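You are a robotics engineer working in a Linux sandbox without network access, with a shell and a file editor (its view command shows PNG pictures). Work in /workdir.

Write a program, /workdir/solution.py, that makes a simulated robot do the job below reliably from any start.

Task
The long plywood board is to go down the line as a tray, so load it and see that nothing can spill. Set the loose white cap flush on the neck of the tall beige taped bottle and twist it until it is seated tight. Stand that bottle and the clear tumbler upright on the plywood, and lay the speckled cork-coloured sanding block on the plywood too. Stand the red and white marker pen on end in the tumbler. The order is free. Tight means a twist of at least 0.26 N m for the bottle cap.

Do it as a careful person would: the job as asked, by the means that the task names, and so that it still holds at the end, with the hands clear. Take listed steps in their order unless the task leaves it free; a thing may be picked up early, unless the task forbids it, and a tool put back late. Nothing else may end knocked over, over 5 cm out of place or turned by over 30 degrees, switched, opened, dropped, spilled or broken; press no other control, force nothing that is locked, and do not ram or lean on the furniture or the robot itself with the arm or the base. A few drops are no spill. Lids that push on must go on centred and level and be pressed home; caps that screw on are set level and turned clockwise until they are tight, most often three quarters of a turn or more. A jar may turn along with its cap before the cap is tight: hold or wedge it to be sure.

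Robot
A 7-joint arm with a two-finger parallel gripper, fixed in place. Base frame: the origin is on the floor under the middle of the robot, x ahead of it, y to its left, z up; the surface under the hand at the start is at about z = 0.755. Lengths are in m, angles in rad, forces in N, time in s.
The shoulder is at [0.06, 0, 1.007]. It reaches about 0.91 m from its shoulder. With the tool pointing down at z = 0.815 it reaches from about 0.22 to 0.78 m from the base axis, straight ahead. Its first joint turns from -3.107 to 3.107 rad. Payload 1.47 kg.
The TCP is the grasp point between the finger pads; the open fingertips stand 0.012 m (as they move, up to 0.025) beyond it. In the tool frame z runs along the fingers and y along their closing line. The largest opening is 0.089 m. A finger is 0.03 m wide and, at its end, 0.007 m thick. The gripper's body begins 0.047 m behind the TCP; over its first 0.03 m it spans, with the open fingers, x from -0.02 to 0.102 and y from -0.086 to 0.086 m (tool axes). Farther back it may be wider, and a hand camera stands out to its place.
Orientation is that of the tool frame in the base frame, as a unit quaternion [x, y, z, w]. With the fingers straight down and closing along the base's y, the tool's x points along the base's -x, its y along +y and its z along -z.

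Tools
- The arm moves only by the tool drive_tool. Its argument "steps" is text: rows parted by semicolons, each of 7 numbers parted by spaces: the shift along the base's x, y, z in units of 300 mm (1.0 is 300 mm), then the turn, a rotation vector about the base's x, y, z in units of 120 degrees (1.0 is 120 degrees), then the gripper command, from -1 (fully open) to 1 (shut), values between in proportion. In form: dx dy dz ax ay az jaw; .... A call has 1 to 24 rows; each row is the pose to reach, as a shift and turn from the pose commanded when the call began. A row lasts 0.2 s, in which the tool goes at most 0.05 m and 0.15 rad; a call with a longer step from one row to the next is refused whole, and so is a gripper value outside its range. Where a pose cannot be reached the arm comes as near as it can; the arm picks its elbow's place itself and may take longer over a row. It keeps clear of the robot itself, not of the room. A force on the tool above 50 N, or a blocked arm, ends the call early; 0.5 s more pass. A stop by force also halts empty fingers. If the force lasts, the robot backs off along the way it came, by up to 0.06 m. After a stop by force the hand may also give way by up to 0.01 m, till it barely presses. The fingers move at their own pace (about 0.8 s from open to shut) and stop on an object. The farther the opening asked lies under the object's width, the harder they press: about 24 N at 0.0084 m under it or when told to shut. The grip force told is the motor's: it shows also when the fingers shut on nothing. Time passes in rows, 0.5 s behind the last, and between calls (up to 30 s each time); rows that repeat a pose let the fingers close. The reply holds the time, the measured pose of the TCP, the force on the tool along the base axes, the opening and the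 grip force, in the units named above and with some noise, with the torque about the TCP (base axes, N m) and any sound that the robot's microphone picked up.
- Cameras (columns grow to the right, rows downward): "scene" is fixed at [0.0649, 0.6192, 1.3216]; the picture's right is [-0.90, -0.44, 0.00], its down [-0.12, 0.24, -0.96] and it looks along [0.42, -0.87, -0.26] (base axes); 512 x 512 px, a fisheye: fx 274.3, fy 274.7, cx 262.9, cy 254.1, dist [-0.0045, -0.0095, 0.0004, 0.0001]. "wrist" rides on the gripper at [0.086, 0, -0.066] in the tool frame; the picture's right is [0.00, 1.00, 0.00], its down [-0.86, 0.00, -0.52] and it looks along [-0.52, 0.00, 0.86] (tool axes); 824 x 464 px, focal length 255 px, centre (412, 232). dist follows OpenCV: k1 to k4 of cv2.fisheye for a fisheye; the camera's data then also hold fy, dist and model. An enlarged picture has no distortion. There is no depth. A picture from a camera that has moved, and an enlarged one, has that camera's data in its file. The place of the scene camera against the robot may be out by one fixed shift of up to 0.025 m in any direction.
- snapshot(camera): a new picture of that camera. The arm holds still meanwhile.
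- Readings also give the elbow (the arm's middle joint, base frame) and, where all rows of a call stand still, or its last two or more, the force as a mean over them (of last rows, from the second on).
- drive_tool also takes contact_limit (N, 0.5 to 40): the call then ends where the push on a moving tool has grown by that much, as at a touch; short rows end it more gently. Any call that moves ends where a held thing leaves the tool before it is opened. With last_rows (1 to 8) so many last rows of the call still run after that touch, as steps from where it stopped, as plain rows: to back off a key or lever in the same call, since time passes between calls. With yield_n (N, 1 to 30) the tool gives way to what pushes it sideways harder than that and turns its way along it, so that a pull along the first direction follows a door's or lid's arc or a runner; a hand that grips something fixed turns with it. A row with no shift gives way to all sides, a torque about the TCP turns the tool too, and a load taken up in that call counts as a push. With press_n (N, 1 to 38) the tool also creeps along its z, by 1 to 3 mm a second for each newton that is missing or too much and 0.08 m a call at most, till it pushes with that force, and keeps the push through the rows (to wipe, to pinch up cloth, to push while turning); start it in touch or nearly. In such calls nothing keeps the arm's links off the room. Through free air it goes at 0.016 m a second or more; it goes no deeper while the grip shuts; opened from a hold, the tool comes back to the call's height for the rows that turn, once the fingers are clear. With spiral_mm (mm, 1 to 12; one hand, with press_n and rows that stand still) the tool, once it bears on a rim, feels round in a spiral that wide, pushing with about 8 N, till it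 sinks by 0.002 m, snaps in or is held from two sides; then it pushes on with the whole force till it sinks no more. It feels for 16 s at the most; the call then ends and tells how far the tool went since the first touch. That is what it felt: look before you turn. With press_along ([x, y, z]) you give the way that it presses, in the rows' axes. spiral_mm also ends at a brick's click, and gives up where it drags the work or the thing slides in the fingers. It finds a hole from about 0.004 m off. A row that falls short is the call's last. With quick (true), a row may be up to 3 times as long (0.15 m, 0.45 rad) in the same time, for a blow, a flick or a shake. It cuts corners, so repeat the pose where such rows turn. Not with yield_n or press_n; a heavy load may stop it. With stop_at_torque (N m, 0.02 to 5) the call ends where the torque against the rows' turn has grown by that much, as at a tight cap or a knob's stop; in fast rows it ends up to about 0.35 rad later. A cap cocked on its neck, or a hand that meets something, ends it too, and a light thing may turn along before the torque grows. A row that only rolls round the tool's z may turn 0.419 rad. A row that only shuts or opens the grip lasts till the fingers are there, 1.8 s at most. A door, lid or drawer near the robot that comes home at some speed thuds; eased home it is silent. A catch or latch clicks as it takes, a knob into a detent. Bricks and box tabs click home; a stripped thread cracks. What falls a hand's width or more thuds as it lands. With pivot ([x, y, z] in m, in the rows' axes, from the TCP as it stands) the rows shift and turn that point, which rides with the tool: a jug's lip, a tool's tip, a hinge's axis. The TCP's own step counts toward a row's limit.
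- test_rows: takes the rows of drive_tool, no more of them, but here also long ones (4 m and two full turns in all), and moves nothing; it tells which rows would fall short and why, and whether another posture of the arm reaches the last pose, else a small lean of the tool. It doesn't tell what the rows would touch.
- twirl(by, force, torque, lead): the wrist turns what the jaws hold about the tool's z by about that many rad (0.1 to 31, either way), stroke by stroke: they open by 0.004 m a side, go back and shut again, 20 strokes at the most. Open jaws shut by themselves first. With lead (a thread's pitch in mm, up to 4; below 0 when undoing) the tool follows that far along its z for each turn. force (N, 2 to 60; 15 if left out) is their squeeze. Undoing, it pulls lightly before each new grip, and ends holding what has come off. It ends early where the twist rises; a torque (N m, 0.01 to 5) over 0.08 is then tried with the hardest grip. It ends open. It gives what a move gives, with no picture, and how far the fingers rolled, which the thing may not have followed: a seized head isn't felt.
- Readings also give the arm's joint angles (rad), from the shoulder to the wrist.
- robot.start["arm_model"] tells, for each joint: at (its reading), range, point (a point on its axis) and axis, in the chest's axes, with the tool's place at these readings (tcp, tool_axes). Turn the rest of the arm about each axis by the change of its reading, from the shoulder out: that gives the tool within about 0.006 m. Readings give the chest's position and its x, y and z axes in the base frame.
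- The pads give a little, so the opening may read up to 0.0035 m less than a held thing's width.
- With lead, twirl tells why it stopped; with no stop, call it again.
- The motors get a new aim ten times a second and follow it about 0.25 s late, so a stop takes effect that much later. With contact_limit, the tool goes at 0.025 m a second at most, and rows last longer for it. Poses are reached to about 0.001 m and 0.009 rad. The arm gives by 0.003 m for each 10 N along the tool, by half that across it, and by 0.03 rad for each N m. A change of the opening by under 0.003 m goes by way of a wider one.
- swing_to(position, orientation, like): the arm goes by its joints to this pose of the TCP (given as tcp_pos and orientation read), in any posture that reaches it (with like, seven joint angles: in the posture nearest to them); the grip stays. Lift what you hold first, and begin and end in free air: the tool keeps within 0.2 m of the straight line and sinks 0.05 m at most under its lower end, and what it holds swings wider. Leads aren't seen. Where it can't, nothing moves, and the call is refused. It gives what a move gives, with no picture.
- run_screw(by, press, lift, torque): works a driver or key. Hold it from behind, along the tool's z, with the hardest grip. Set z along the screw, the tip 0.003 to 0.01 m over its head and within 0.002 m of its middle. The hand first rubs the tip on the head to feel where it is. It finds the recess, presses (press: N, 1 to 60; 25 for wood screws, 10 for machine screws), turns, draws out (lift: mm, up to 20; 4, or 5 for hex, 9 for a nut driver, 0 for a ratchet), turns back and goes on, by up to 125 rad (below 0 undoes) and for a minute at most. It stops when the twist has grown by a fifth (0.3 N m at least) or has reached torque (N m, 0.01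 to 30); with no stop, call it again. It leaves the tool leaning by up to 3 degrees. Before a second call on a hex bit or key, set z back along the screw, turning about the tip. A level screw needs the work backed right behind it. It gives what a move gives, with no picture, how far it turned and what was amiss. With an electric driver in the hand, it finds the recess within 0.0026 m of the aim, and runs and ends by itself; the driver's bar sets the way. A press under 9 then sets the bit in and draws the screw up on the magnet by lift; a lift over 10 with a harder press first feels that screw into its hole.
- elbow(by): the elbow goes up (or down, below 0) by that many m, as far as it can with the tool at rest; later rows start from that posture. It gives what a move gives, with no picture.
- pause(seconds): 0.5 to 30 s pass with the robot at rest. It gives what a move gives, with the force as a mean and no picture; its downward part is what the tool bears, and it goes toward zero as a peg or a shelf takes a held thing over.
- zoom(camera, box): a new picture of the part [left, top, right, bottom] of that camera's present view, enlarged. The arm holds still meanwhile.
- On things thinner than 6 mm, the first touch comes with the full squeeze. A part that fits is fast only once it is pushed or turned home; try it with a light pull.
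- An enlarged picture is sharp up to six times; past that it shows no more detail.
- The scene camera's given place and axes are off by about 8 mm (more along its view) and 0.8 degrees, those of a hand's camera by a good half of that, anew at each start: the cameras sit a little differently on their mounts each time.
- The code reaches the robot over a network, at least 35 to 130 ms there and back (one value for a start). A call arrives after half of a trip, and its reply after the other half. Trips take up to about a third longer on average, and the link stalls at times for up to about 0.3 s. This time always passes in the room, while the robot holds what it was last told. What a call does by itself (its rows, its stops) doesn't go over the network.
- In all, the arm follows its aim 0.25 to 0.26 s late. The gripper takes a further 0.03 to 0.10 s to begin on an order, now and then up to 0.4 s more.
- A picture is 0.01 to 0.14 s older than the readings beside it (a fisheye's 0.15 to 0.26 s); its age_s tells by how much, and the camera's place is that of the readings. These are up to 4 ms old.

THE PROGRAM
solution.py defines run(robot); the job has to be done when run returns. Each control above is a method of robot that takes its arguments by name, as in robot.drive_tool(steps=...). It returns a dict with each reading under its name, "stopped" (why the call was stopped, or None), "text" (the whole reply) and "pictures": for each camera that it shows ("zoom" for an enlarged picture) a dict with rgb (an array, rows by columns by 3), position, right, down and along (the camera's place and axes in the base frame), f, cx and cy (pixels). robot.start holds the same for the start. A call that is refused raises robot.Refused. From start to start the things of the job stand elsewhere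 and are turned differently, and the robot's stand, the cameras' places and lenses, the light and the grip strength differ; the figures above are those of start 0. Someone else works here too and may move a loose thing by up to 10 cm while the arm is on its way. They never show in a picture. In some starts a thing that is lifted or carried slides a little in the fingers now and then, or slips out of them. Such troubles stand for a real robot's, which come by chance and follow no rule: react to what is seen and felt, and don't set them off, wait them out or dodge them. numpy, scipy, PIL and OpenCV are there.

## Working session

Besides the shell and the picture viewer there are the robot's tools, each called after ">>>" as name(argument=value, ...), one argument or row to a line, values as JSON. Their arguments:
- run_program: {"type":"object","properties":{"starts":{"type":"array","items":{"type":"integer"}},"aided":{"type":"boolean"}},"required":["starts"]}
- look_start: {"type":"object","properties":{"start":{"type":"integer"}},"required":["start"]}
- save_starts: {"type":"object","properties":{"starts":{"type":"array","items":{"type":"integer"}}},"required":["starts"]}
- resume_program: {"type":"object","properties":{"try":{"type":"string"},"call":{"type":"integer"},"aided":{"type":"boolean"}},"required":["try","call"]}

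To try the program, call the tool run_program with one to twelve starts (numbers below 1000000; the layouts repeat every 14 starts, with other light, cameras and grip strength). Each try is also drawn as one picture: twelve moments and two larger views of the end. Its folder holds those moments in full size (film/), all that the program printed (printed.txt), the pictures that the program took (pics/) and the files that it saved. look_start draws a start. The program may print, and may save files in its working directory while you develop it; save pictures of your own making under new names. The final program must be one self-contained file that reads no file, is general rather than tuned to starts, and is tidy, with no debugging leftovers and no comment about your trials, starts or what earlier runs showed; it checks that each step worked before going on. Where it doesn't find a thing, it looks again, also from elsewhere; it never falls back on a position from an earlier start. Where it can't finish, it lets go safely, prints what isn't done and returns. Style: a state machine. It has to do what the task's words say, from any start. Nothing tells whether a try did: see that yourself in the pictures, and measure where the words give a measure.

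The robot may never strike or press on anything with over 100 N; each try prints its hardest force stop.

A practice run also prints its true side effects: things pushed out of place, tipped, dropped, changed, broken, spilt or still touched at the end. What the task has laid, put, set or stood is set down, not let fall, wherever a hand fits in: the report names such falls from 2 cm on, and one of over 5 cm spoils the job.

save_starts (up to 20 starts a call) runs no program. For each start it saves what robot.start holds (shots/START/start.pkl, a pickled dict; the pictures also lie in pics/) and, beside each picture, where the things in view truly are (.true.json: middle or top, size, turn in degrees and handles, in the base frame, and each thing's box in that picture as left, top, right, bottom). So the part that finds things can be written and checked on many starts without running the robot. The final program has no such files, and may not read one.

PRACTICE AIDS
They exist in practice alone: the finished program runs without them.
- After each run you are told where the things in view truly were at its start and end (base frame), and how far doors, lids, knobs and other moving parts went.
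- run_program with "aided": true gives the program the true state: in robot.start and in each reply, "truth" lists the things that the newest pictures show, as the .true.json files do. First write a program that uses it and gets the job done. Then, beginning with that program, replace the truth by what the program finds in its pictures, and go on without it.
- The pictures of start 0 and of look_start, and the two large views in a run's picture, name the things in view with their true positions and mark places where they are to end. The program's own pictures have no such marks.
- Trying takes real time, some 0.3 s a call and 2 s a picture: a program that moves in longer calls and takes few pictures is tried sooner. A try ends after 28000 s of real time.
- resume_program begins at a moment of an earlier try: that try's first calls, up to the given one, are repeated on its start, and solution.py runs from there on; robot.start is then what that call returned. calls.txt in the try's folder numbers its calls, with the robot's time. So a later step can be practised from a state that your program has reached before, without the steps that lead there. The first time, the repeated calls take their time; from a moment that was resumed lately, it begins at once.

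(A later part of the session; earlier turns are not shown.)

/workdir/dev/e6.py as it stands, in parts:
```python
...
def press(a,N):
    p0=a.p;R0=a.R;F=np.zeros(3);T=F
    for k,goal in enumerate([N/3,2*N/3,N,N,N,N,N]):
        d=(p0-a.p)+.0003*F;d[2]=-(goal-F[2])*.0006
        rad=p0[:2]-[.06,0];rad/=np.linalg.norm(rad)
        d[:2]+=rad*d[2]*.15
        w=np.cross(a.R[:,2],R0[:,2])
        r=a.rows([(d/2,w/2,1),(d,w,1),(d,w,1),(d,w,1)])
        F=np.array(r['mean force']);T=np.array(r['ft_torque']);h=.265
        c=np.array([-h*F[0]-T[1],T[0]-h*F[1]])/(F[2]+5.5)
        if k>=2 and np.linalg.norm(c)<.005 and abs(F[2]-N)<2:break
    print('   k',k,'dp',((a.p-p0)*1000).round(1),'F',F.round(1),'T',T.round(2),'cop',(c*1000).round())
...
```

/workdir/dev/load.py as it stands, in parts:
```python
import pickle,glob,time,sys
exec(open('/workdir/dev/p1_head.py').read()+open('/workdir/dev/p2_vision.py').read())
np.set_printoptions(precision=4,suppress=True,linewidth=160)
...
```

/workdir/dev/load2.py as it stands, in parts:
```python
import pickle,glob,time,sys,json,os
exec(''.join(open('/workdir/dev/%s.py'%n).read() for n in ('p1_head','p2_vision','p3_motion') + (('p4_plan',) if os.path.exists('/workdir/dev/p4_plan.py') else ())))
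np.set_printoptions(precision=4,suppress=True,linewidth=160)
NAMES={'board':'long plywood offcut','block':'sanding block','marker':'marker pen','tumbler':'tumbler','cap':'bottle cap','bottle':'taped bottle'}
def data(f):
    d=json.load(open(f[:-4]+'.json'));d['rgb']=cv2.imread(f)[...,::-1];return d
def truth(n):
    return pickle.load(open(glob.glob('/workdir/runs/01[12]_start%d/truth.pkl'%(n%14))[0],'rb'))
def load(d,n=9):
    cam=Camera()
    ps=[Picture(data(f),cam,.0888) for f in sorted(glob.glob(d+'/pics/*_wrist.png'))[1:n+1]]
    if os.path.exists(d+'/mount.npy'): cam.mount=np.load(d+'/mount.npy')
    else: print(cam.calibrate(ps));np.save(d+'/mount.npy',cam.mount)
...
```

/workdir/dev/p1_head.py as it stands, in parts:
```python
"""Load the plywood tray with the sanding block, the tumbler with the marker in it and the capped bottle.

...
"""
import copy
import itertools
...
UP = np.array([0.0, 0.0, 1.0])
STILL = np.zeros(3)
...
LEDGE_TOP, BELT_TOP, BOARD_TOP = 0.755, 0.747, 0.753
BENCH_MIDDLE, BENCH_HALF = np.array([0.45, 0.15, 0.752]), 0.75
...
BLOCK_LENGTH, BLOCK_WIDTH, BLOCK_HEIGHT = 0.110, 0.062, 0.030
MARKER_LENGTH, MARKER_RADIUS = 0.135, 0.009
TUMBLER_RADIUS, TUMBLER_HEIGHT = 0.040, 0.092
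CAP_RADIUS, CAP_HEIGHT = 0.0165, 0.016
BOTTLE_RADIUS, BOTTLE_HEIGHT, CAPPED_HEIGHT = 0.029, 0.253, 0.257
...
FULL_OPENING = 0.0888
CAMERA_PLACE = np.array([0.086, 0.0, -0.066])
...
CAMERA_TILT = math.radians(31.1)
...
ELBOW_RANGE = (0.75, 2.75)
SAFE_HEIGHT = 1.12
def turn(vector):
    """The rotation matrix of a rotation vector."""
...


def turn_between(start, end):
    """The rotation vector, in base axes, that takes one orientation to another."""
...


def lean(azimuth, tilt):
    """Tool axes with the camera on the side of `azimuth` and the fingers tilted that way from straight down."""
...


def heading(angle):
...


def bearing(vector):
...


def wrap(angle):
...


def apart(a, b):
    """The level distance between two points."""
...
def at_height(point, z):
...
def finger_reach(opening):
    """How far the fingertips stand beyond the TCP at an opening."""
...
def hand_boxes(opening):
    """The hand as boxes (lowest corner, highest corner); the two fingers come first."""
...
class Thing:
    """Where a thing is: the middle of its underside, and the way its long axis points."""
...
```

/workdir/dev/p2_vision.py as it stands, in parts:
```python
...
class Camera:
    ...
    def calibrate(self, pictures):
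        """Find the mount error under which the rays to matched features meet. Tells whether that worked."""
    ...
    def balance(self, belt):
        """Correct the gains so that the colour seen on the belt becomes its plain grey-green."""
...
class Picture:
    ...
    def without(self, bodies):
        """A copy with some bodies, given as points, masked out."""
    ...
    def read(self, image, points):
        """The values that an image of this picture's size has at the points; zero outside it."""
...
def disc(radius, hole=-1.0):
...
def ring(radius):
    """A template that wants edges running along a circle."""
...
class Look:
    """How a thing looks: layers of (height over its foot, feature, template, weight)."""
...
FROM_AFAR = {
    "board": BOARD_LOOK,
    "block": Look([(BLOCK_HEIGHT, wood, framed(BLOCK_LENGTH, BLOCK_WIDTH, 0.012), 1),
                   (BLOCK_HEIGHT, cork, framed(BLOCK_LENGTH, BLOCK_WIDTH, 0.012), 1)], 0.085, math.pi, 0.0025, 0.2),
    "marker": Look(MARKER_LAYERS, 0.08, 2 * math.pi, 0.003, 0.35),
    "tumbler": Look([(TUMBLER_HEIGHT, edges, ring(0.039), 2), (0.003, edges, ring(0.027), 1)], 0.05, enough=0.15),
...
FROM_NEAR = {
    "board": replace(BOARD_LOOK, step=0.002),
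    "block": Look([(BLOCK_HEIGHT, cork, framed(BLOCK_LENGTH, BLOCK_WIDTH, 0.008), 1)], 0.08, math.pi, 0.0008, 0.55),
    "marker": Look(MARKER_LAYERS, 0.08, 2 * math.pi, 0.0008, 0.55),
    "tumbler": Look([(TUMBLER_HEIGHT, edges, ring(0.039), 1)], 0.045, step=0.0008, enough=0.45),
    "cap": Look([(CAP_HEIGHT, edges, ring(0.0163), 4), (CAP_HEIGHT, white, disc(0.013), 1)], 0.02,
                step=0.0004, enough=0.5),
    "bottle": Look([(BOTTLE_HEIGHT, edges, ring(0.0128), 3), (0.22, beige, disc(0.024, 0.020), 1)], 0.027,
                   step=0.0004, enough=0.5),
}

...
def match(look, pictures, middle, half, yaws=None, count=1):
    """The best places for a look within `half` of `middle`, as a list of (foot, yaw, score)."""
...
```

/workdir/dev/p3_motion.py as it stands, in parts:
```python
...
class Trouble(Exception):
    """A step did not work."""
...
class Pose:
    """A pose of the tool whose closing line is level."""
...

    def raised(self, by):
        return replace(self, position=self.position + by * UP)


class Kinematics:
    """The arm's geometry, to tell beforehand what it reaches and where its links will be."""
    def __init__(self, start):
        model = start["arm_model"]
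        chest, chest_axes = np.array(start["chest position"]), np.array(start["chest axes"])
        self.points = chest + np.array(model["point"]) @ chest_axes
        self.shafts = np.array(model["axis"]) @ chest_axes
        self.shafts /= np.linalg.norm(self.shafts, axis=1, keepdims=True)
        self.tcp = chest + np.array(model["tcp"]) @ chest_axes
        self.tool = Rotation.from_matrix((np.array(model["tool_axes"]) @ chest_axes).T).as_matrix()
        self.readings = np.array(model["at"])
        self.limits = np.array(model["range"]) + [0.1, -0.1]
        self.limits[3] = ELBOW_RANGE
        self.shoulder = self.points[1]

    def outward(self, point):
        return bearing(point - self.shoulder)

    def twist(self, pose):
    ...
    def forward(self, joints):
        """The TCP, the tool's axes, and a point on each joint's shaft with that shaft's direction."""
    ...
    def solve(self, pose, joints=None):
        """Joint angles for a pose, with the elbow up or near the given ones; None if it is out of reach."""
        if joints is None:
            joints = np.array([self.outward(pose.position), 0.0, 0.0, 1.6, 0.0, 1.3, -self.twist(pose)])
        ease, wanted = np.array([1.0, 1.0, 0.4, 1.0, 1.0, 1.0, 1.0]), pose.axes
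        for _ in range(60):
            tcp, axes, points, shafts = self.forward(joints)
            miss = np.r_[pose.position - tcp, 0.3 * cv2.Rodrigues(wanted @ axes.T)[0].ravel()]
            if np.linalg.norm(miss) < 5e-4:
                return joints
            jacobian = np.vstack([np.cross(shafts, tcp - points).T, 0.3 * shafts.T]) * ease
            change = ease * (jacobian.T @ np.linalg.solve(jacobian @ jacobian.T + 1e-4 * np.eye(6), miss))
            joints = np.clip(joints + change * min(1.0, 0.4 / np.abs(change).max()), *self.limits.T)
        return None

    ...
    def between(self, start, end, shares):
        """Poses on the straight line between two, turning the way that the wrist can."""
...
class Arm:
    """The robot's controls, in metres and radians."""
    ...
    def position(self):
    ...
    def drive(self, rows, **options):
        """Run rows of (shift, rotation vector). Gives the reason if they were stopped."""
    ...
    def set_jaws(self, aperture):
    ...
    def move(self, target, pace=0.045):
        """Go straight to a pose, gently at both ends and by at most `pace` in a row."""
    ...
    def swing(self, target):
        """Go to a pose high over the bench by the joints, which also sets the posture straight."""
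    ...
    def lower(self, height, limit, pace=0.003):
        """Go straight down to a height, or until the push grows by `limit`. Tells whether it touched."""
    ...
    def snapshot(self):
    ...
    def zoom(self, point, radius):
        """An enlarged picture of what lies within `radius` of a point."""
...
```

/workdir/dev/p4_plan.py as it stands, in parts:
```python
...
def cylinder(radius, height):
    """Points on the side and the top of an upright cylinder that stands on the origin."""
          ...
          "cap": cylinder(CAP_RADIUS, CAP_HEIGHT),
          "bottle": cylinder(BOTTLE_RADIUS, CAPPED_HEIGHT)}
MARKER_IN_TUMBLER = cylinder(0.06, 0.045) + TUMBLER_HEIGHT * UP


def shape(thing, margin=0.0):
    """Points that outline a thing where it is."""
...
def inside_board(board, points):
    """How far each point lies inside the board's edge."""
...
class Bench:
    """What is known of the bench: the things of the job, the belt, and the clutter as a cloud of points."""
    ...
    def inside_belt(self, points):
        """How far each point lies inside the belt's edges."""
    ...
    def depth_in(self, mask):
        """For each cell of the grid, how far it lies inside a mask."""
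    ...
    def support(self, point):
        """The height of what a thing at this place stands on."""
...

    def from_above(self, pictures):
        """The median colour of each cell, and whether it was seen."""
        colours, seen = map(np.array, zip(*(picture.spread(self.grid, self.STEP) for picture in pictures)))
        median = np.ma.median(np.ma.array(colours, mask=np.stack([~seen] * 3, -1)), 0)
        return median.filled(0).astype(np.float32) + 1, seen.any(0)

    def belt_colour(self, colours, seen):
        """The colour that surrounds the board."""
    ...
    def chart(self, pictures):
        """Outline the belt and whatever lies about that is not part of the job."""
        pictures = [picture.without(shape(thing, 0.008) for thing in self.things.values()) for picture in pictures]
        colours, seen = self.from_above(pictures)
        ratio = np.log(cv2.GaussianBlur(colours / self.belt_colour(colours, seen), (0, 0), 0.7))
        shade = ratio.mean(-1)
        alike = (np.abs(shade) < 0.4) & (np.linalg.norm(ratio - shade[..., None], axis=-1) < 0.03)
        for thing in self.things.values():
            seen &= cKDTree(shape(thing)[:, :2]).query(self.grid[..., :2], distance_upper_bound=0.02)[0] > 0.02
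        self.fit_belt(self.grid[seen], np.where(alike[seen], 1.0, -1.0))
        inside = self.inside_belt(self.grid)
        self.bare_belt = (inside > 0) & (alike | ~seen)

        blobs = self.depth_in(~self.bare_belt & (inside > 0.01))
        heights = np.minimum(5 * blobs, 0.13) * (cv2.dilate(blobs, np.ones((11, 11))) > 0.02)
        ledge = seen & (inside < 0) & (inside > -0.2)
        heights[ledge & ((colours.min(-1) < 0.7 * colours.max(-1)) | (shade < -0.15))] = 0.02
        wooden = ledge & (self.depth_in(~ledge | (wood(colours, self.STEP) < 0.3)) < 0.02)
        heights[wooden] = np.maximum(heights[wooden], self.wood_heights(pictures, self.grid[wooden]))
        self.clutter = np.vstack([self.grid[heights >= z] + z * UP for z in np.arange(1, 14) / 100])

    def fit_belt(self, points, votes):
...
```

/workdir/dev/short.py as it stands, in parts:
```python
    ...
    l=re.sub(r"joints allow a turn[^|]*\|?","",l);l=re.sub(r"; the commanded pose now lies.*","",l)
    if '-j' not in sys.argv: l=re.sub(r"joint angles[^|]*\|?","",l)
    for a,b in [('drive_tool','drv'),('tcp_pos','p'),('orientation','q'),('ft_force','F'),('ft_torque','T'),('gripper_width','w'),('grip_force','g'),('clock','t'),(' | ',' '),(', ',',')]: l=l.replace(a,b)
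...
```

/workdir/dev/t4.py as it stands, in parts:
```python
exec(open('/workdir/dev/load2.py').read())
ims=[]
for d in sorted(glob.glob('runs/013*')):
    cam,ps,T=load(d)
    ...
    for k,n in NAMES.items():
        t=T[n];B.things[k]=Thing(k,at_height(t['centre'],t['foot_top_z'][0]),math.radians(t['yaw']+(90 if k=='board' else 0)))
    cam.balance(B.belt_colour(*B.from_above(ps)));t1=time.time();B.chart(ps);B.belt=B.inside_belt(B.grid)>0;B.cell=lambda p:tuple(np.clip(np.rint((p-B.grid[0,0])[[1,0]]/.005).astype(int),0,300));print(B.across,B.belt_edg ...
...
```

View /tmp/o.png

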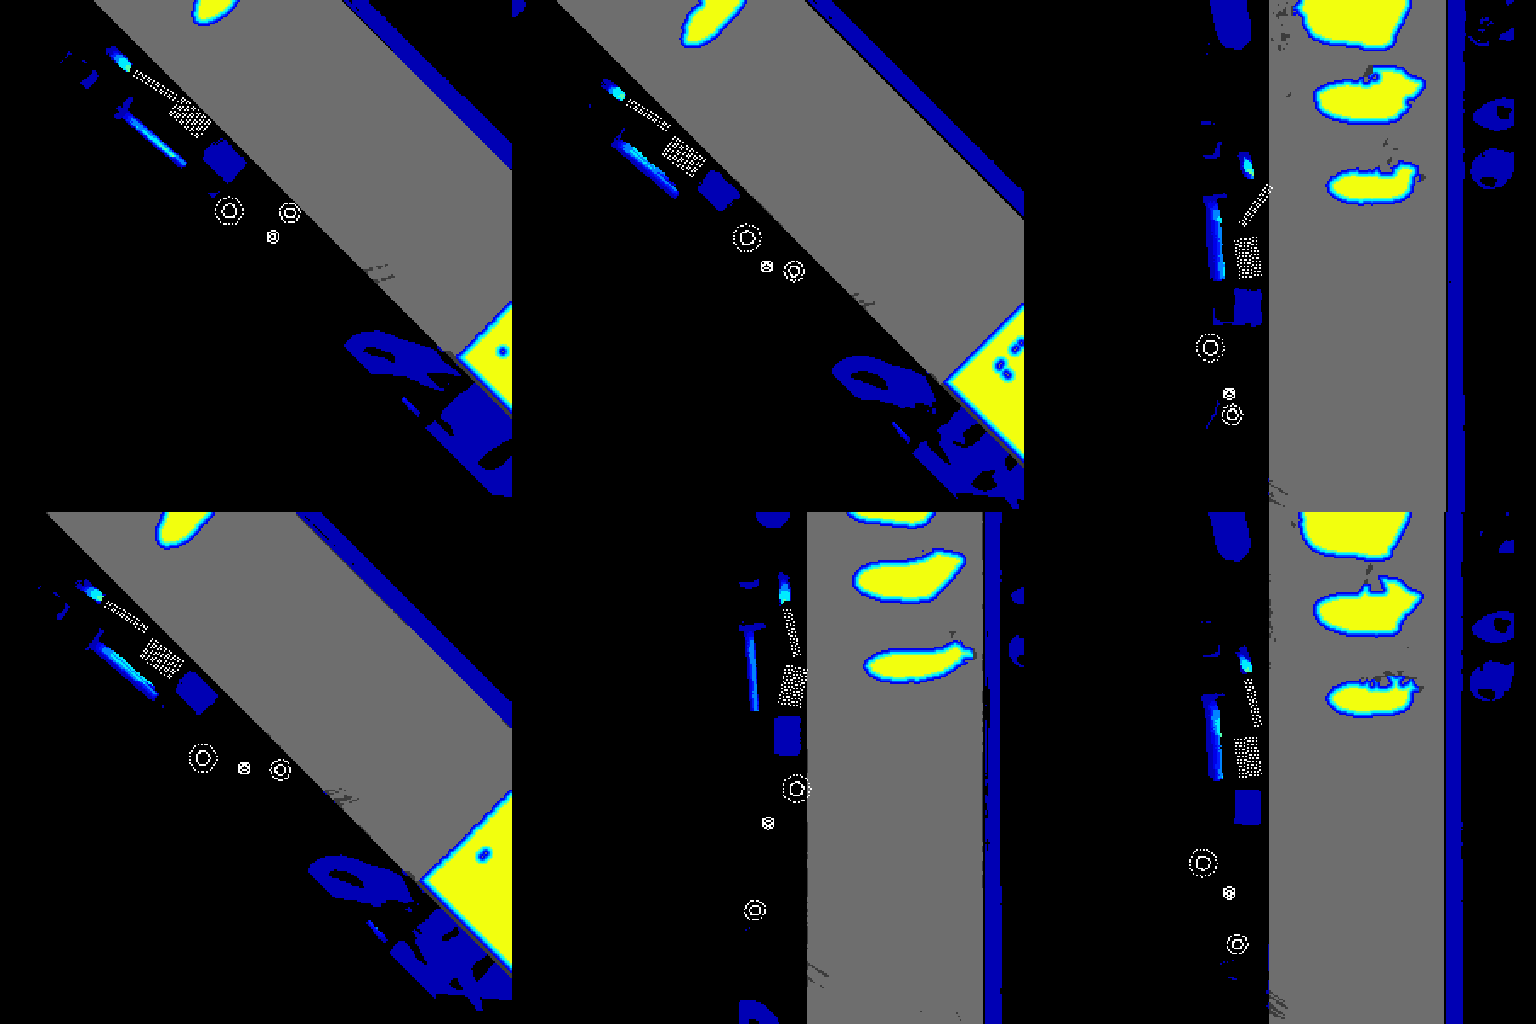

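```bash
cd /workdir
cat > dev/build.sh <<'EOF'
#!/bin/sh
cd /workdir && cat dev/p1_head.py dev/p2_vision.py dev/p3_motion.py dev/p4_plan.py dev/p5_planner.py dev/p6_job.py "$@" > solution.py && python -c "import solution" && wc -l solution.py
EOF
chmod +x dev/build.sh
python - <<'EOF'
s=open('/workdir/dev/p4_plan.py').read()
s=s.replace('''        self.clutter = np.vstack([self.grid[heights >= z] + z * UP for z in np.arange(1, 14) / 100])
''','''        hidden = cv2.erode(heights, np.ones((3, 3))) - 0.01
        self.clutter = np.vstack([self.grid[(hidden < z) & (z <= heights)] + z * UP for z in np.arange(1, 14) / 100])
''')
s=s.replace('''    def from_above(self, pictures):''','''    def note(self, thing):
        """Record where a thing is; nothing else can be in that place."""
        self.things[thing.kind] = thing
        distances, _ = cKDTree(shape(thing)[:, :2]).query(self.clutter[:, :2], distance_upper_bound=0.008)
        self.clutter = self.clutter[distances > 0.008]

    def from_above(self, pictures):''')
s=s.replace('''MARKER_IN_TUMBLER = cylinder(0.06, 0.045) + TUMBLER_HEIGHT * UP
''','')
s=s.replace('''          "bottle": cylinder(BOTTLE_RADIUS, CAPPED_HEIGHT)}''','''          "bottle": np.vstack([cylinder(BOTTLE_RADIUS, 0.21), cylinder(CAP_RADIUS, 0.047) + 0.21 * UP]),
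          "standing marker": cylinder(0.06, 0.045) + TUMBLER_HEIGHT * UP}''')
open('/workdir/dev/p4_plan.py','w').write(s)

s=open('/workdir/dev/p3_motion.py').read()
s=s.replace('''        self.shoulder = self.points[1]
''','''        self.shoulder = self.points[1]
        wrist = (self.points[5] - self.tcp) @ self.tool
        self.wrist_behind, self.wrist_aside = -wrist[2], math.hypot(*wrist[:2])
        self.reach = np.linalg.norm(self.forward(np.eye(7)[3] * ELBOW_RANGE[0])[2][5] - self.shoulder)
''')
s=s.replace('''        if joints is None:
            joints = np.array([self.outward(pose.position), 0.0, 0.0, 1.6, 0.0, 1.3, -self.twist(pose)])
        ease, wanted = np.array([1.0, 1.0, 0.4, 1.0, 1.0, 1.0, 1.0]), pose.axes
        for _ in range(60):''','''        ease, wanted = np.array([1.0, 1.0, 0.4, 1.0, 1.0, 1.0, 1.0]), pose.axes
        x, y, z = (self.shoulder - pose.position) @ wanted
        if math.hypot(math.hypot(x, y) - self.wrist_aside, z + self.wrist_behind) > self.reach:
            return None
        if joints is None:
            joints = np.array([self.outward(pose.position), 0.0, 0.0, 1.6, 0.0, 1.3, -self.twist(pose)])
        for _ in range(40):''')
s=s.replace('''    def raised(self, by):
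        return replace(self, position=self.position + by * UP)
''','''    def shifted(self, by):
        return replace(self, position=self.position + by)

    def raised(self, by):
        return self.shifted(by * UP)
''')
open('/workdir/dev/p3_motion.py','w').write(s)

s=open('/workdir/dev/p2_vision.py').read()
s=s.replace('''                   step=0.0004, enough=0.5),
}''','''                   step=0.0004, enough=0.5),
    "capped bottle": Look([(CAPPED_HEIGHT + 0.001, edges, ring(0.0163), 3), (CAPPED_HEIGHT, white, disc(0.013), 1),
                           (0.21, beige, disc(0.026, 0.022), 1)], 0.029, step=0.0004, enough=0.5),
}''')
s+='''

def recognise(look, picture, guess, half, support):
    """The best place for a look within `half` of a guess, found roughly and then finely."""
    rough = replace(look, step=2.5 * look.step)
    (foot, yaw, _), = match(rough, [picture], guess, half)
    yaws = yaw + np.radians(np.arange(-6, 7)) if look.period else None
    return match(look, [picture], at_height(foot, support(foot)), 0.012, yaws)[0]
'''
open('/workdir/dev/p2_vision.py','w').write(s)
EOF
cat > dev/p5_planner.py <<'EOF'


# ---------------------------------------------------------------------------------------------------------------
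# Planning
# ---------------------------------------------------------------------------------------------------------------

@dataclass
class Grip:
    """How a kind of thing is gripped; heights are over its foot and tilts in degrees."""
    width: float
    opening: float
    lowest_tip: float
    contact_height: float
    tilts: tuple
    shifts: tuple = (0.0,)
    pitch: float = 0.0


GRIPS = {"block": Grip(BLOCK_WIDTH, 0.080, 0.005, 0.018, (0, 15, 25, 35, 43, 50), (0.0, -0.018, 0.018)),
         "tumbler": Grip(2 * TUMBLER_RADIUS, FULL_OPENING, 0.056, 0.085, (0, 15, 25, 35, 43, 50, 57)),
         "marker": Grip(2 * MARKER_RADIUS, 0.042, 0.002, MARKER_RADIUS, (-20, -10), (0.04, 0.028), math.radians(72)),
         "cap": Grip(2 * CAP_RADIUS, 0.055, 0.0025, 0.009, (0, -12, -22, -30)),
         "bottle": Grip(2 * CAP_RADIUS, 0.060, 0.232, 0.246, (0, 20, 35, 45, 55, 65))}
HOVER = 0.05


@dataclass
class Hold:
    """A thing in the hand: its outline and the point it is set down on, in the tool frame."""
    thing: Thing
    grasp: Pose

    def __post_init__(self):
        anchor = self.thing.foot
        if self.thing.kind == "marker":
            anchor = anchor + MARKER_RADIUS * UP - MARKER_LENGTH / 2 * heading(self.grasp.azimuth)
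        self.anchor = (anchor - self.grasp.position) @ self.grasp.axes
        self.points = (shape(self.thing) - self.grasp.position) @ self.grasp.axes
        self.grip = GRIPS[self.thing.kind]

    def outline(self, pose):
        return pose.position + self.points @ pose.axes.T

    def pose_for(self, spot, azimuth):
        """The tool's pose that sets the thing down on a spot."""
        tilt = self.grasp.tilt + self.grip.pitch
        return Pose(spot - lean(azimuth, tilt) @ self.anchor, azimuth, tilt)

    def left_at(self, pose):
        """The thing as it stands once it is let go at a pose."""
        return replace(self.thing, foot=pose.position + pose.axes @ self.anchor,
                       yaw=self.thing.yaw + pose.azimuth - self.grasp.azimuth)


def cheapest(options, further_cost):
    """Of options given as (cost, option), the one whose cost and further cost add up to the least."""
    best = (math.inf, None)
    for cost, option in sorted(options, key=lambda pair: pair[0]):
        if cost >= best[0]:
            break
        best = min(best, (cost + further_cost(option), option), key=lambda pair: pair[0])
    return best


def box_gap(points, boxes):
    """The least distance from any point to any box; below zero for a point inside one."""
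    beyond = np.abs(points[:, None] - boxes.mean(1)) - (boxes[:, 1] - boxes[:, 0]) / 2
    return (np.linalg.norm(np.maximum(beyond, 0), axis=-1) + np.minimum(beyond.max(-1), 0)).min(initial=1.0)


def camera_pose(place, azimuth, elevation):
    """The tool's pose that puts the camera at a place, looking `elevation` off straight down."""
    tilt = elevation + CAMERA_TILT
    return Pose(place - lean(azimuth, tilt) @ CAMERA_PLACE, azimuth, tilt)


class Planner:
    """Chooses poses and routes that the arm reaches and that keep clear of what is on the bench."""

    def __init__(self, kinematics, bench):
        self.kinematics, self.bench = kinematics, bench
        self.failed = []

    def obstacles(self, *ignored):
        """What must not be touched, as (points, wanted clearance, weight)."""
        column = cylinder(0.065, 0.4) + self.kinematics.shoulder - 0.3 * UP
        groups = [(self.bench.clutter, 0.012, 2.0), (column, 0.03, 4.0)]
        groups += [(shape(thing), *((0.03, 10.0) if kind == "bottle" else (0.015, 3.0)))
                   for kind, thing in self.bench.things.items() if kind not in ("board", *ignored)]
        return [(cKDTree(points), wanted, weight) for points, wanted, weight in groups if len(points)]

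    def crowding(self, poses, opening, obstacles, hold=None):
        """A cost for passing through poses: it grows near obstacles, near the arm's limits and where it failed."""
        boxes, gaps, strain, joints = hand_boxes(opening), np.ones(len(obstacles)), 0.0, None
        for pose in poses:
            joints = self.kinematics.solve(pose, joints)
            if joints is None:
                return math.inf
            strain = max(strain, 1.05 - joints[3], joints[3] - 2.4)
            links, axes = self.kinematics.links(joints), pose.axes
            for index, (tree, wanted, _) in enumerate(obstacles):
                near = tree.data[tree.query_ball_point(pose.position - 0.09 * axes[:, 2], 0.19)]
                gap = min(box_gap((near - pose.position) @ axes, boxes), tree.query(links)[0].min() - 0.06)
                if hold:
                    gap = min(gap, tree.query(hold.outline(pose), distance_upper_bound=0.04)[0].min() - 0.004)
                gaps[index] = min(gaps[index], gap)
        repeats = sum(np.linalg.norm(poses[0].position - failed.position) < 0.012
                      and np.linalg.norm(turn_between(poses[0].axes, failed.axes)) < 0.3 for failed in self.failed)
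        return 2 * strain + repeats + sum(weight * max(1 - gap / wanted, 0) ** 2
                                          for gap, (_, wanted, weight) in zip(gaps, obstacles))

    def azimuths(self, point, widest=2.4):
        """Azimuths for the hand at a point, each with a cost for how far the wrist twists."""
        return [(0.25 * abs(twist), self.kinematics.outward(point) + twist)
                for twist in np.arange(-widest, widest + 0.01, 0.2)]

    def views(self, point):
        """Poses that look at a point, from overhead as far as the arm reaches; each is from another side."""
        outward = self.kinematics.outward(point)
        for twist in (0.0, -0.9, 0.9, -1.6, 1.6):
            for back in (0.0, 0.05, -0.05, 0.1, 0.15, 0.2, 0.25):
                place = at_height(point, SAFE_HEIGHT + 0.105) - back * heading(outward + twist)
                pose = camera_pose(place, outward + twist, math.atan2(back, place[2] - point[2]))
                if self.kinematics.solve(pose) is not None:
                    yield pose
                    break

    def high_over(self, pose):
        """The nearest pose over this one that is clear of everything on the bench."""
        outward = heading(self.kinematics.outward(pose.position))
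        for shift in (0.0, -0.03, 0.03, -0.06, 0.06, -0.1, 0.1, -0.15, -0.2, -0.25):
            high = replace(pose, position=at_height(pose.position, SAFE_HEIGHT) + shift * outward)
            if self.kinematics.solve(high) is not None:
                return high
        raise Trouble("the arm cannot rise here")

    def grasp(self, thing, tilt):
        """The best pose for gripping a thing at a tilt, as (cost, pose)."""
        grip = GRIPS[thing.kind]
        height = grip.lowest_tip + finger_reach(grip.width) * math.cos(tilt) + 0.015 * abs(math.sin(tilt))
        back = max(height - grip.contact_height, 0.0) * math.tan(tilt)
        if thing.kind in ("block", "marker"):
            azimuths = [(0.25 * abs(wrap(azimuth - self.kinematics.outward(thing.foot))), azimuth)
                        for azimuth in (thing.yaw, thing.yaw + math.pi)]
        else:
            azimuths = self.azimuths(thing.foot)
        options = [(cost + 0.2 * rank, Pose(thing.foot + height * UP + (shift - back) * heading(azimuth), azimuth, tilt))
                   for cost, azimuth in azimuths for rank, shift in enumerate(grip.shifts)]
        obstacles = self.obstacles(thing.kind)
        return cheapest(options, lambda pose: self.crowding([pose.raised(z) for z in (0, HOVER, 0.11)[:2 if height > 0.2 else 3]],
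                                                            grip.opening, obstacles))

    def spots(self, kind, goal):
        """Where a thing may be set down, as (cost, spot)."""
        things = self.bench.things
        if goal == "bottle":
            return [(0.0, things["bottle"].foot + (BOTTLE_HEIGHT - CAP_ENTRY) * UP)]
        if goal == "tumbler":
            foot = things["tumbler"].foot
            return [(0.0, foot + TUMBLER_FLOOR * UP - 0.01 * heading(self.kinematics.outward(foot)))]
        board = things["board"]
        if goal == "belt":
            room = self.bench.depth_in(self.bench.bare_belt & (inside_board(board, self.bench.grid) < 0))
            cells = self.bench.grid[::4, ::4][room[::4, ::4] > BOTTLE_RADIUS + 0.015]
            return [(3 * apart(cell, things[kind].foot) + 2 * apart(cell, self.kinematics.shoulder),
                     at_height(cell, BELT_TOP)) for cell in cells if apart(cell, self.kinematics.shoulder) < 0.68]
        wanted = 0.0 if kind == "tumbler" else 0.11
        return [(12 * abs(abs(along) - wanted) + 15 * abs(across),
                 at_height(board.foot + turn(board.yaw * UP) @ [along, across, 0.0], BOARD_TOP))
                for along in np.linspace(-0.1375, 0.1375, 21) for across in (-0.022, -0.011, 0.0, 0.011, 0.022)]

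    def set_down(self, hold, goal):
        """The best pose for letting a held thing go at its goal, as (cost, pose)."""
        kind = hold.thing.kind
        options = [(cost + twisting, (spot, azimuth)) for cost, spot in self.spots(kind, goal)
                   for twisting, azimuth in self.azimuths(spot, 2.4 if kind == "cap" else 1.2)]
        obstacles = self.obstacles(kind, goal)

        def further_cost(option):
            pose, edge_cost = hold.pose_for(*option), 0.0
            if goal == "board":
                edge_cost = max(1 - inside_board(self.bench.things["board"], hold.outline(pose)).min() / 0.012, 0)
                if edge_cost > 0.7:
                    return math.inf
            return edge_cost + self.crowding([pose, pose.raised(max(ENTRIES[goal], HOVER))], hold.grip.opening,
                                             obstacles, hold)

        cost, option = cheapest(options, further_cost)
        return cost, option and hold.pose_for(*option)

    def pick(self, thing, goal):
        """The grasp that suits best both where a thing is and where it has to go."""
        best = (math.inf, None)
        for rank, tilt in enumerate(np.radians(GRIPS[thing.kind].tilts)):
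            cost, grasp = self.grasp(thing, tilt)
            cost += 0.12 * rank
            if cost < best[0]:
                best = min(best, (cost + self.set_down(Hold(thing, grasp), goal)[0], grasp), key=lambda pair: pair[0])
        if best[1] is None:
            raise Trouble(f"no way to grip the {thing.kind} and reach its place")
        return best[1]

    def route(self, hold, start, end, least_lift):
        """Poses that take a held thing to `end`: up, over by as low and short a way as is clear, and down."""
        span = end.position - start.position
        aside = heading(bearing(span) + math.pi / 2)
        options = []
        for lift in least_lift + np.array([0.0, 0.015, 0.04, 0.075, 0.12]):
            first = start.raised(lift)
            last = end.raised(max(first.position[2] - end.position[2], 0.0))
            options.append((8 * lift, [first, last]))
            for share, offset in itertools.product((0.25, 0.5, 0.75), (-0.18, -0.09, 0.09, 0.18)):
                via = self.kinematics.between(first, last, [share])[0].shifted(offset * aside)
                options.append((8 * lift + 0.1 + 1.5 * abs(offset), [first, via, last]))
        obstacles = self.obstacles(hold.thing.kind)

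        def further_cost(stops):
            poses = [pose for a, b in zip(stops, stops[1:]) for pose in self.kinematics.between(
                a, b, np.linspace(0, 1, 4 + int(np.linalg.norm(b.position - a.position) / 0.025)))]
            return self.crowding(poses, hold.grip.width, obstacles, hold)

        cost, stops = cheapest(options, further_cost)
        if stops is None:
            raise Trouble(f"no way to carry the {hold.thing.kind}")
        return stops + [end]


ENTRIES = {"board": 0.025, "belt": 0.025, "tumbler": 0.10, "bottle": 0.045}
EOF
sed -i 's/^BOTTLE_RADIUS, BOTTLE_HEIGHT, CAPPED_HEIGHT = .*/&\nCAP_ENTRY, TUMBLER_FLOOR = 0.009, 0.014/' dev/p1_head.py
cat > dev/p6_job.py <<'EOF'


# ---------------------------------------------------------------------------------------------------------------
# The job
# ---------------------------------------------------------------------------------------------------------------

class State(enum.Enum):
    SURVEY = enum.auto()
    CHOOSE = enum.auto()
    PICK = enum.auto()
    DELIVER = enum.auto()
    CHECK = enum.auto()
    SCREW = enum.auto()
    TIGHTEN = enum.auto()
    INSPECT = enum.auto()
    RECOVER = enum.auto()
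    END = enum.auto()


@dataclass(frozen=True)
class Chore:
    name: str
    state: State
    kind: str
    goal: str = ""
    needs: "Chore" = None


LAY_BLOCK = Chore("lay the block on the board", State.PICK, "block", "board")
STAND_TUMBLER = Chore("stand the tumbler on the board", State.PICK, "tumbler", "board")
STAND_MARKER = Chore("stand the marker in the tumbler", State.PICK, "marker", "tumbler", STAND_TUMBLER)
SET_CAP = Chore("set the cap on the bottle", State.PICK, "cap", "bottle")
SCREW_CAP = Chore("screw the cap down", State.SCREW, "bottle", needs=SET_CAP)
BOTTLE_TO_BELT = Chore("stand the bottle on the belt", State.PICK, "bottle", "belt", SCREW_CAP)
TIGHTEN_CAP = Chore("twist the cap tight", State.TIGHTEN, "bottle", needs=BOTTLE_TO_BELT)
STAND_BOTTLE = Chore("stand the bottle on the board", State.PICK, "bottle", "board", SCREW_CAP)
CHORES = [LAY_BLOCK, STAND_TUMBLER, STAND_MARKER, SET_CAP, SCREW_CAP, BOTTLE_TO_BELT, TIGHTEN_CAP, STAND_BOTTLE]
ATTEMPTS = 6

# Survey views: bearing from the board's, distance from the shoulder, height, twist and elevation (degrees).
SURVEY_VIEWS = [(28, 0.42, 1.27, 0, 0), (14, 0.62, 1.23, 0, -20), (0, 0.62, 1.24, 0, 10), (10, 0.50, 1.24, -80, 0),
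                (-25, 0.42, 1.27, 0, 0), (-25, 0.50, 1.24, 80, 0), (-38, 0.60, 1.23, 0, -20), (-55, 0.40, 1.27, 0, 0)]
LIGHT_PUSH, FIRM_PUSH, TIGHT_TORQUE = 9.0, 28.0, 0.33


class Job:
    """The state machine. Each state is the method of its name and returns the next state."""

    def __init__(self, robot):
        self.arm = Arm(robot)
        self.bench = Bench()
        self.planner = Planner(self.arm.kinematics, self.bench)
        self.refusal = robot.Refused
        self.done, self.attempts = set(), collections.Counter()
        self.chore = self.hold = None

    def run(self):
        state = State.SURVEY
        while state is not State.END:
            try:
                state = getattr(self, state.name.lower())()
            except (Trouble, self.refusal) as trouble:
                print(f"{state.name}: {trouble}")
                state = State.END if state is State.RECOVER else State.RECOVER
        for chore in CHORES:
            if chore not in self.done:
                print(f"Not done: {chore.name}.")

    # The states.

    def survey(self):
        """Find the board, look over the bench around it, and find the other things and the clutter."""
        self.attempts[State.SURVEY] += 1
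        pictures = []
        for azimuth in (28, -5, 60):
            pictures.append(self.survey_view(math.radians(azimuth), 0.36, 1.27, 0, 25))
            foot, _, score = match(FROM_AFAR["board"], pictures, BENCH_MIDDLE, BENCH_HALF)[0]
            if score > FROM_AFAR["board"].enough:
                break
        else:
            raise Trouble("the board is not in sight")
        pictures += self.look_round(foot)
        if not self.arm.camera.calibrate(pictures):
            raise Trouble("the camera could not be calibrated")
        for kind, look in FROM_AFAR.items():
            foot, yaw, score = match(look, pictures, BENCH_MIDDLE, BENCH_HALF)[0]
            if score > look.enough or kind == "board":
                self.bench.note(Thing(kind, at_height(foot, BOARD_TOP if kind == "board" else self.bench.support(foot)), yaw))
            if kind == "board":
                self.arm.camera.balance(self.bench.belt_colour(*self.bench.from_above(pictures)))
        self.bench.chart(pictures)
        self.done.add(State.SURVEY)
        return State.CHOOSE

    def choose(self):
        """Take up the first chore that is still open and can be done."""
        if State.SURVEY not in self.done:
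            return State.SURVEY if self.attempts[State.SURVEY] < 3 else State.END
        for chore in CHORES:
            if chore not in self.done and chore.needs in {None, *self.done} and self.attempts[chore] < ATTEMPTS:
                self.chore = chore
                self.attempts[chore] += 1
                return chore.state
        return State.END if State.INSPECT in self.done or self.attempts[State.INSPECT] >= 3 else State.INSPECT

    def pick(self):
        """Look at the thing, go down around it, make sure that it is still there, and grip it."""
        kind, goal = self.chore.kind, self.chore.goal
        if goal in ("tumbler", "bottle"):
            self.locate(goal)
        elif kind == "tumbler" and "bottle" in self.bench.things:
            self.locate("bottle")
        thing = self.locate(kind)
        grasp = self.planner.pick(thing, goal)
        self.close_on(thing, grasp, GRIPS[kind])
        self.hold = Hold(thing, self.arm.pose)
        return State.DELIVER

    def deliver(self):
        """Carry the held thing over its goal, look whether that is still there, and set it down."""
        goal = self.chore.goal
        for _ in range(4):
            _, pose = self.planner.set_down(self.hold, goal)
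            if pose is None:
                raise Trouble(f"no place for the {self.chore.kind} is within reach")
            self.carry(pose.raised(ENTRIES[goal]))
            if self.goal_stays():
                break
        else:
            raise Trouble(f"the {goal} does not stay in its place")
        if goal == "bottle":
            self.fit_cap(pose)
        else:
            self.put_down(pose, 0.02)
        self.let_go()
        return State.CHECK

    def check(self):
        """See that the chore's thing is where it belongs."""
        if not self.holds(self.chore):
            raise Trouble(f"the {self.chore.kind} is not where it belongs")
        self.done.add(self.chore)
        return State.CHOOSE

    def screw(self):
        """Turn the cap down its thread under a light push; it has to sink as it turns."""
        self.grip_cap(2.5)
        self.arm.drive([(STILL, STILL)] * 8, press_n=LIGHT_PUSH)
        before = self.arm.position[2]
        stopped = self.arm.drive([(STILL, -0.22 * row * UP) for row in range(1, 13)], press_n=LIGHT_PUSH, stop_at_torque=0.2)
        stopped = stopped or self.arm.drive([(STILL, -0.22 * row * UP) for row in range(1, 13)], press_n=LIGHT_PUSH, stop_at_torque=0.2)
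        sunk = before - self.arm.position[2]
        print("sunk", sunk, stopped)
        self.unload()
        self.let_go()
        if sunk < 0.001 and not stopped:
            raise Trouble("the cap did not sink as it turned")
        self.done.add(SCREW_CAP)
        return State.CHOOSE

    def tighten(self):
        """Push the bottle onto the belt, so that it cannot turn along, and twist the cap to its torque."""
        self.grip_cap(1.2)
        for _ in range(8):
            self.press(FIRM_PUSH)
            stopped = self.arm.drive([(STILL, -0.04 * row * UP) for row in range(1, 8)], stop_at_torque=TIGHT_TORQUE)
            print("twist", stopped, self.arm.reply["ft_torque"])
            self.unload()
            if stopped:
                break
        self.let_go()
        if not (stopped and "torque" in stopped):
            raise Trouble("the cap did not come tight")
        self.done.add(TIGHTEN_CAP)
        return State.CHOOSE

    def inspect(self):
        """Look at the loaded board once more, and open again any chore whose result has not lasted."""
        self.attempts[State.INSPECT] += 1
        undone = {chore for chore in (LAY_BLOCK, STAND_TUMBLER, STAND_MARKER, STAND_BOTTLE)
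                  if chore in self.done and not self.holds(chore)}
        self.done -= undone
        if not undone:
            self.done.add(State.INSPECT)
        return State.CHOOSE

    def recover(self):
        """Put back whatever is still in the hand, open it and rise."""
        if self.hold and self.gripping():
            grasp = self.hold.grasp
            self.carry(grasp.raised(0.025))
            self.put_down(grasp, 0.03)
        self.let_go()
        return State.CHOOSE

    # Looking.

    def survey_view(self, azimuth, distance, height, twist, elevation):
        place = at_height(self.arm.kinematics.shoulder, height) + distance * heading(azimuth)
        self.arm.swing(camera_pose(place, azimuth + math.radians(twist), math.radians(elevation)))
        return self.arm.snapshot()

    def look_round(self, board):
        return [self.survey_view(self.arm.kinematics.outward(board) + math.radians(offset), *view)
                for offset, *view in SURVEY_VIEWS]

    def look_for(self, kind):
        return FROM_NEAR["capped bottle" if kind == "bottle" and "cap" not in self.bench.things else kind]

    def spot(self, kind, guess, half, hidden=()):
        """Look from where the hand is for a thing within `half` of a guess; None if it is not there."""
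        look = self.look_for(kind)
        picture = self.arm.zoom(guess + look.layers[0][0] * UP, half + look.radius + 0.01).without(hidden)
        foot, yaw, score = recognise(look, picture, guess, half, self.bench.support)
        print(f"   spot {kind} {foot.round(4)} yaw {math.degrees(yaw):.0f} score {score:.2f} off {1000 * apart(foot, guess):.1f}")
        return Thing(kind, foot, yaw) if score > look.enough else None

    def guesses(self, kind):
        """Where to look for a thing: where it was last, and then wherever a new survey suggests."""
        if kind in self.bench.things:
            yield self.bench.things[kind].foot
        pictures = self.look_round(self.bench.things["board"].foot)
        for foot, _, _ in match(FROM_AFAR[kind], pictures, BENCH_MIDDLE, BENCH_HALF, count=3):
            yield foot

    def locate(self, kind):
        """Find a thing and measure its place from overhead."""
        for guess in self.guesses(kind):
            for side in range(2):
                thing = self.view(kind, guess, side, 0.12)
                if thing and apart(thing.foot, guess) > 0.02:
                    thing = self.view(kind, thing.foot, side, 0.03)
                if thing:
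                    self.bench.note(thing)
                    return thing
        raise Trouble(f"the {kind} is not to be found")

    def view(self, kind, guess, side, half):
        pose = next(itertools.islice(self.planner.views(guess), side, None), None)
        if pose is None:
            return None
        self.arm.swing(pose)
        return self.spot(kind, guess, half)

    def goal_stays(self):
        """With the thing held over its goal: whether the goal is where it was taken to be."""
        goal = self.chore.goal
        if goal == "belt":
            return True
        known = self.bench.things[goal]
        thing = self.spot(goal, known.foot, 0.02, [self.hold.outline(self.arm.pose)])
        return True

    def holds(self, chore):
        """Whether the result of a chore is seen to be there."""
        if chore is STAND_MARKER:
            for pose in itertools.islice(self.planner.views(self.bench.things["tumbler"].foot), 2):
                self.arm.swing(pose)
                self.arm.zoom(self.bench.things["tumbler"].foot + 0.08 * UP, 0.12)
            return True
        thing = self.locate("bottle" if chore is SET_CAP else chore.kind)
        if chore.goal == "board":
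            return inside_board(self.bench.things["board"], shape(thing)).min() > -0.004
        return chore.goal != "belt" or self.bench.inside_belt(thing.foot) > BOTTLE_RADIUS

    # Handling.

    def gripping(self):
        return abs(self.arm.opening - self.hold.grip.width) < 0.008

    def close_on(self, thing, grasp, grip):
        """Come down on a thing from above, looking on the way whether it is still there, and shut the fingers."""
        self.arm.swing(self.planner.high_over(grasp))
        self.arm.set_jaws(grip.opening)
        self.arm.move(grasp.raised(HOVER))
        seen = self.spot(thing.kind, thing.foot, 0.02)
        self.arm.move(grasp.raised(0.04))
        if self.arm.lower(grasp.position[2], 4.0, 0.004):
            self.planner.failed.append(grasp)
            raise Trouble(f"the hand touched something on its way to the {thing.kind}")
        seen = self.spot(thing.kind, thing.foot, 0.02)
        self.arm.set_jaws(0.0)
        print("   grasp", thing.kind, np.degrees([self.arm.kinematics.twist(grasp), grasp.tilt]).round(), self.arm.opening, self.arm.reply["joint angles"])
        if abs(self.arm.opening - grip.width) > 0.005:
            raise Trouble(f"the fingers did not close on the {thing.kind}")

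    def carry(self, end):
        start = self.arm.pose
        if apart(start.position, end.position) < 0.02 and start.position[2] > end.position[2] - 0.01:
            stops = [end]
        else:
            lowest = self.hold.outline(start)[:, 2].min()
            lift = max(LEDGE_TOP + 0.025 - lowest, 0.0)
            if self.hold.thing.kind == "cap":
                lift = max(lift, end.position[2] - start.position[2])
            stops = self.planner.route(self.hold, start, end, lift)
        print("   route", [(stop.position.round(3).tolist(), round(self.arm.kinematics.twist(stop), 1)) for stop in stops])
        for stop in stops:
            self.arm.move(stop, 0.03)
            if not self.gripping():
                raise Trouble(f"the {self.hold.thing.kind} slipped out of the fingers")
        print("   ", self.arm.reply["joint angles"])

    def put_down(self, pose, tolerance):
        """Lower the held thing until it is felt to stand, about where it should."""
        touched = self.arm.lower(pose.position[2] - 0.01, 3.0, 0.0025)
        print("   put down", touched, round(1000 * (self.arm.position[2] - pose.position[2]), 1), self.arm.force, self.arm.opening)
        if not touched or self.arm.position[2] - pose.position[2] > tolerance:
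            raise Trouble(f"the {self.hold.thing.kind} did not come to rest where it should")

    def fit_cap(self, pose):
        self.arm.move(pose.raised(CAP_ENTRY + 0.005))
        self.arm.move(pose.raised(CAP_ENTRY + 0.004))
        touched = self.arm.lower(pose.position[2] - 0.004, 3.0, 0.001)
        print("   fit cap", touched, (1000 * (self.arm.position - pose.position)).round(1), self.arm.force)
        if not touched or self.arm.position[2] - pose.position[2] > 0.003:
            raise Trouble("the cap did not go onto the neck")

    def let_go(self):
        """Open the fingers where they are, and rise clear of the bench."""
        if self.hold:
            thing = self.hold.left_at(self.arm.pose)
            if self.gripping() and self.chore is STAND_MARKER and thing.foot[2] > LEDGE_TOP + 0.005:
                self.bench.things.pop("marker")
                thing = replace(self.bench.things["tumbler"], kind="standing marker")
            if self.gripping() and self.chore is SET_CAP and thing.foot[2] > LEDGE_TOP + 0.1:
                self.bench.things.pop("cap")
            else:
                self.bench.things[thing.kind] = replace(thing, foot=at_height(thing.foot, self.bench.support(thing.foot)))
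            self.hold = None
        self.arm.set_jaws(min(self.arm.opening + 0.022, FULL_OPENING))
        if self.arm.position[2] < SAFE_HEIGHT - 0.01:
            self.arm.move(self.arm.pose.raised(0.04), 0.02)
            self.arm.move(self.planner.high_over(self.arm.pose))
        self.arm.set_jaws(FULL_OPENING)

    def grip_cap(self, twist):
        """Grip the cap on the bottle from straight above, clear of the bottle's collar."""
        bottle = self.locate("bottle")
        grip = GRIPS["cap"]
        height = CAPPED_HEIGHT - CAP_HEIGHT + 0.005 + finger_reach(grip.width)
        self.close_on(bottle, Pose(bottle.foot + height * UP, self.arm.kinematics.outward(bottle.foot) + twist), grip)

    def press(self, push):
        """Push down on the cap, steering so that the bottle bears on the middle of its foot."""
        start, axis = self.arm.position, self.arm.axes[:, 2]
        outward = heading(self.arm.kinematics.outward(start))
        force = STILL
        for stage in range(1, 9):
            sink = (push * min(stage / 3, 1) - force[2]) * 0.0006
            shift = at_height(start - self.arm.position + 0.0003 * force, -sink) - 0.15 * sink * outward
            spin = np.cross(self.arm.axes[:, 2], axis)
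            self.arm.drive([(shift / 2, spin / 2)] + [(shift, spin)] * 3)
            force, torque = self.arm.force, np.array(self.arm.reply["ft_torque"])
            bearing_point = (np.cross(UP, torque) - (start[2] - BELT_TOP) * force)[:2] / (force[2] + BOTTLE_WEIGHT)
            if stage >= 3 and np.linalg.norm(bearing_point) < 0.005 and abs(force[2] - push) < 2:
                break
        print("   press", stage, force, bearing_point.round(4), (1000 * (self.arm.position - start)).round(1))

    def unload(self):
        """Take the push off, so that the hand does not spring when it opens."""
        outward = heading(self.arm.kinematics.outward(self.arm.position))
        for _ in range(3):
            if abs(self.arm.force[2]) < 2:
                break
            shift = self.arm.force[2] * 0.0006 * (UP + 0.15 * outward)
            self.arm.drive([(shift / 2, STILL), (shift, STILL)])


def run(robot):
    Job(robot).run()
EOF
sed -i 's/^import copy/import collections\nimport copy\nimport enum/; s/^CAP_ENTRY, TUMBLER_FLOOR = .*/&\nBOTTLE_WEIGHT = 5.5/' dev/p1_head.py
dev/build.sh
cat > dev/t5.py <<'EOF'
exec(open('/workdir/dev/load2.py').read()+open('/workdir/dev/p5_planner.py').read())
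K=Kinematics(pickle.load(open('shots/0/start.pkl','rb')))
print(K.reach,K.wrist_behind,K.wrist_aside)
for d in sorted(glob.glob('runs/013*')):
    cam,ps,T=load(d)
    B=Bench();t0=time.time()
    for k,n in NAMES.items():
        t=T[n];B.things[k]=Thing(k,at_height(t['centre'],t['foot_top_z'][0]),math.radians(t['yaw']+(90 if k=='board' else 0)))
    cam.balance(B.belt_colour(*B.from_above(ps)));B.chart(ps);P=Planner(K,B);print(d,len(B.clutter))
    for k,goal in [('block','board'),('tumbler','board'),('marker','tumbler'),('cap','bottle'),('bottle','belt'),('bottle','board')]:
        t0=time.time()
        g=P.pick(B.things[k],goal);h=Hold(B.things[k],g);t1=time.time()
        c,p=P.set_down(h,goal)
        e=p.raised(ENTRIES[goal])
        r=P.route(h,g,e,.025 if k!='cap' else e.position[2]-g.position[2])
        th=h.left_at(p);loc=(th.foot-B.things['board'].foot)@turn(B.things['board'].yaw*UP)
        print('  %-8s tilt %3.0f tw %4.1f c %.2f | tw %4.1f c %.2f r %.2f loc %s | lift %.3f n%d | %.1fs %.1fs'%(k,math.degrees(g.tilt),K.twist(g),P.grasp(B.things[k],g.tilt)[0],K.twist(p),c,apart(th.foot,K.shoulder),loc[:2].round(3),r[0].position[2]-g.position[2],len(r),t1-t0,time.time()-t1))
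        if k=='marker': B.things.pop(k);B.things['standing marker']=replace(B.things['tumbler'],kind='standing marker')
        elif k=='cap': B.things.pop(k)
        else: B.things[k]=th
EOF
python dev/t5.py
```

```text
1333 solution.py
0.639004650462591 0.24684623250593024 0.07595806407240897
runs/013_start16 9627
  block    tilt  25 tw  1.2 c 0.30 | tw  0.0 c 0.17 r 0.79 loc [-0.11  0.  ] | lift 0.025 n3 | 2.5s 0.5s
  tumbler  tilt  35 tw -1.4 c 0.35 | tw  0.0 c 0.00 r 0.81 loc [0. 0.] | lift 0.025 n3 | 5.4s 0.5s
  marker   tilt -20 tw -1.9 c 0.50 | tw  0.0 c 0.00 r 0.80 loc [-0.002 -0.01 ] | lift 0.040 n3 | 0.1s 4.5s
  cap      tilt -22 tw -2.2 c 0.55 | tw -1.4 c 0.35 r 0.56 loc [ 0.129 -0.318] | lift 0.289 n3 | 2.9s 0.8s
  bottle   tilt  20 tw  0.0 c 0.00 | tw -0.0 c 1.52 r 0.64 loc [ 0.146 -0.239] | lift 0.025 n3 | 1.4s 0.1s
  bottle   tilt  55 tw  0.0 c 0.00 | tw  0.0 c 0.00 r 0.84 loc [ 0.11 -0.  ] | lift 0.025 n3 | 10.9s 0.2s
runs/013_start18 13065
  block    tilt   0 tw  1.2 c 0.36 | tw -0.2 c 0.05 r 0.59 loc [ 0.11 -0.  ] | lift 0.025 n3 | 0.4s 0.4s
  tumbler  tilt   0 tw  0.0 c 0.27 | tw  0.0 c 0.00 r 0.62 loc [0. 0.] | lift 0.065 n3 | 4.1s 3.4sTraceback (most recent call last):
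  File "/workdir/dev/t5.py", line 15, in <module>
    r=P.route(h,g,e,.025 if k!='cap' else e.position[2]-g.position[2])
  File "<string>", line 241, in route
Trouble: no way to carry the marker
```

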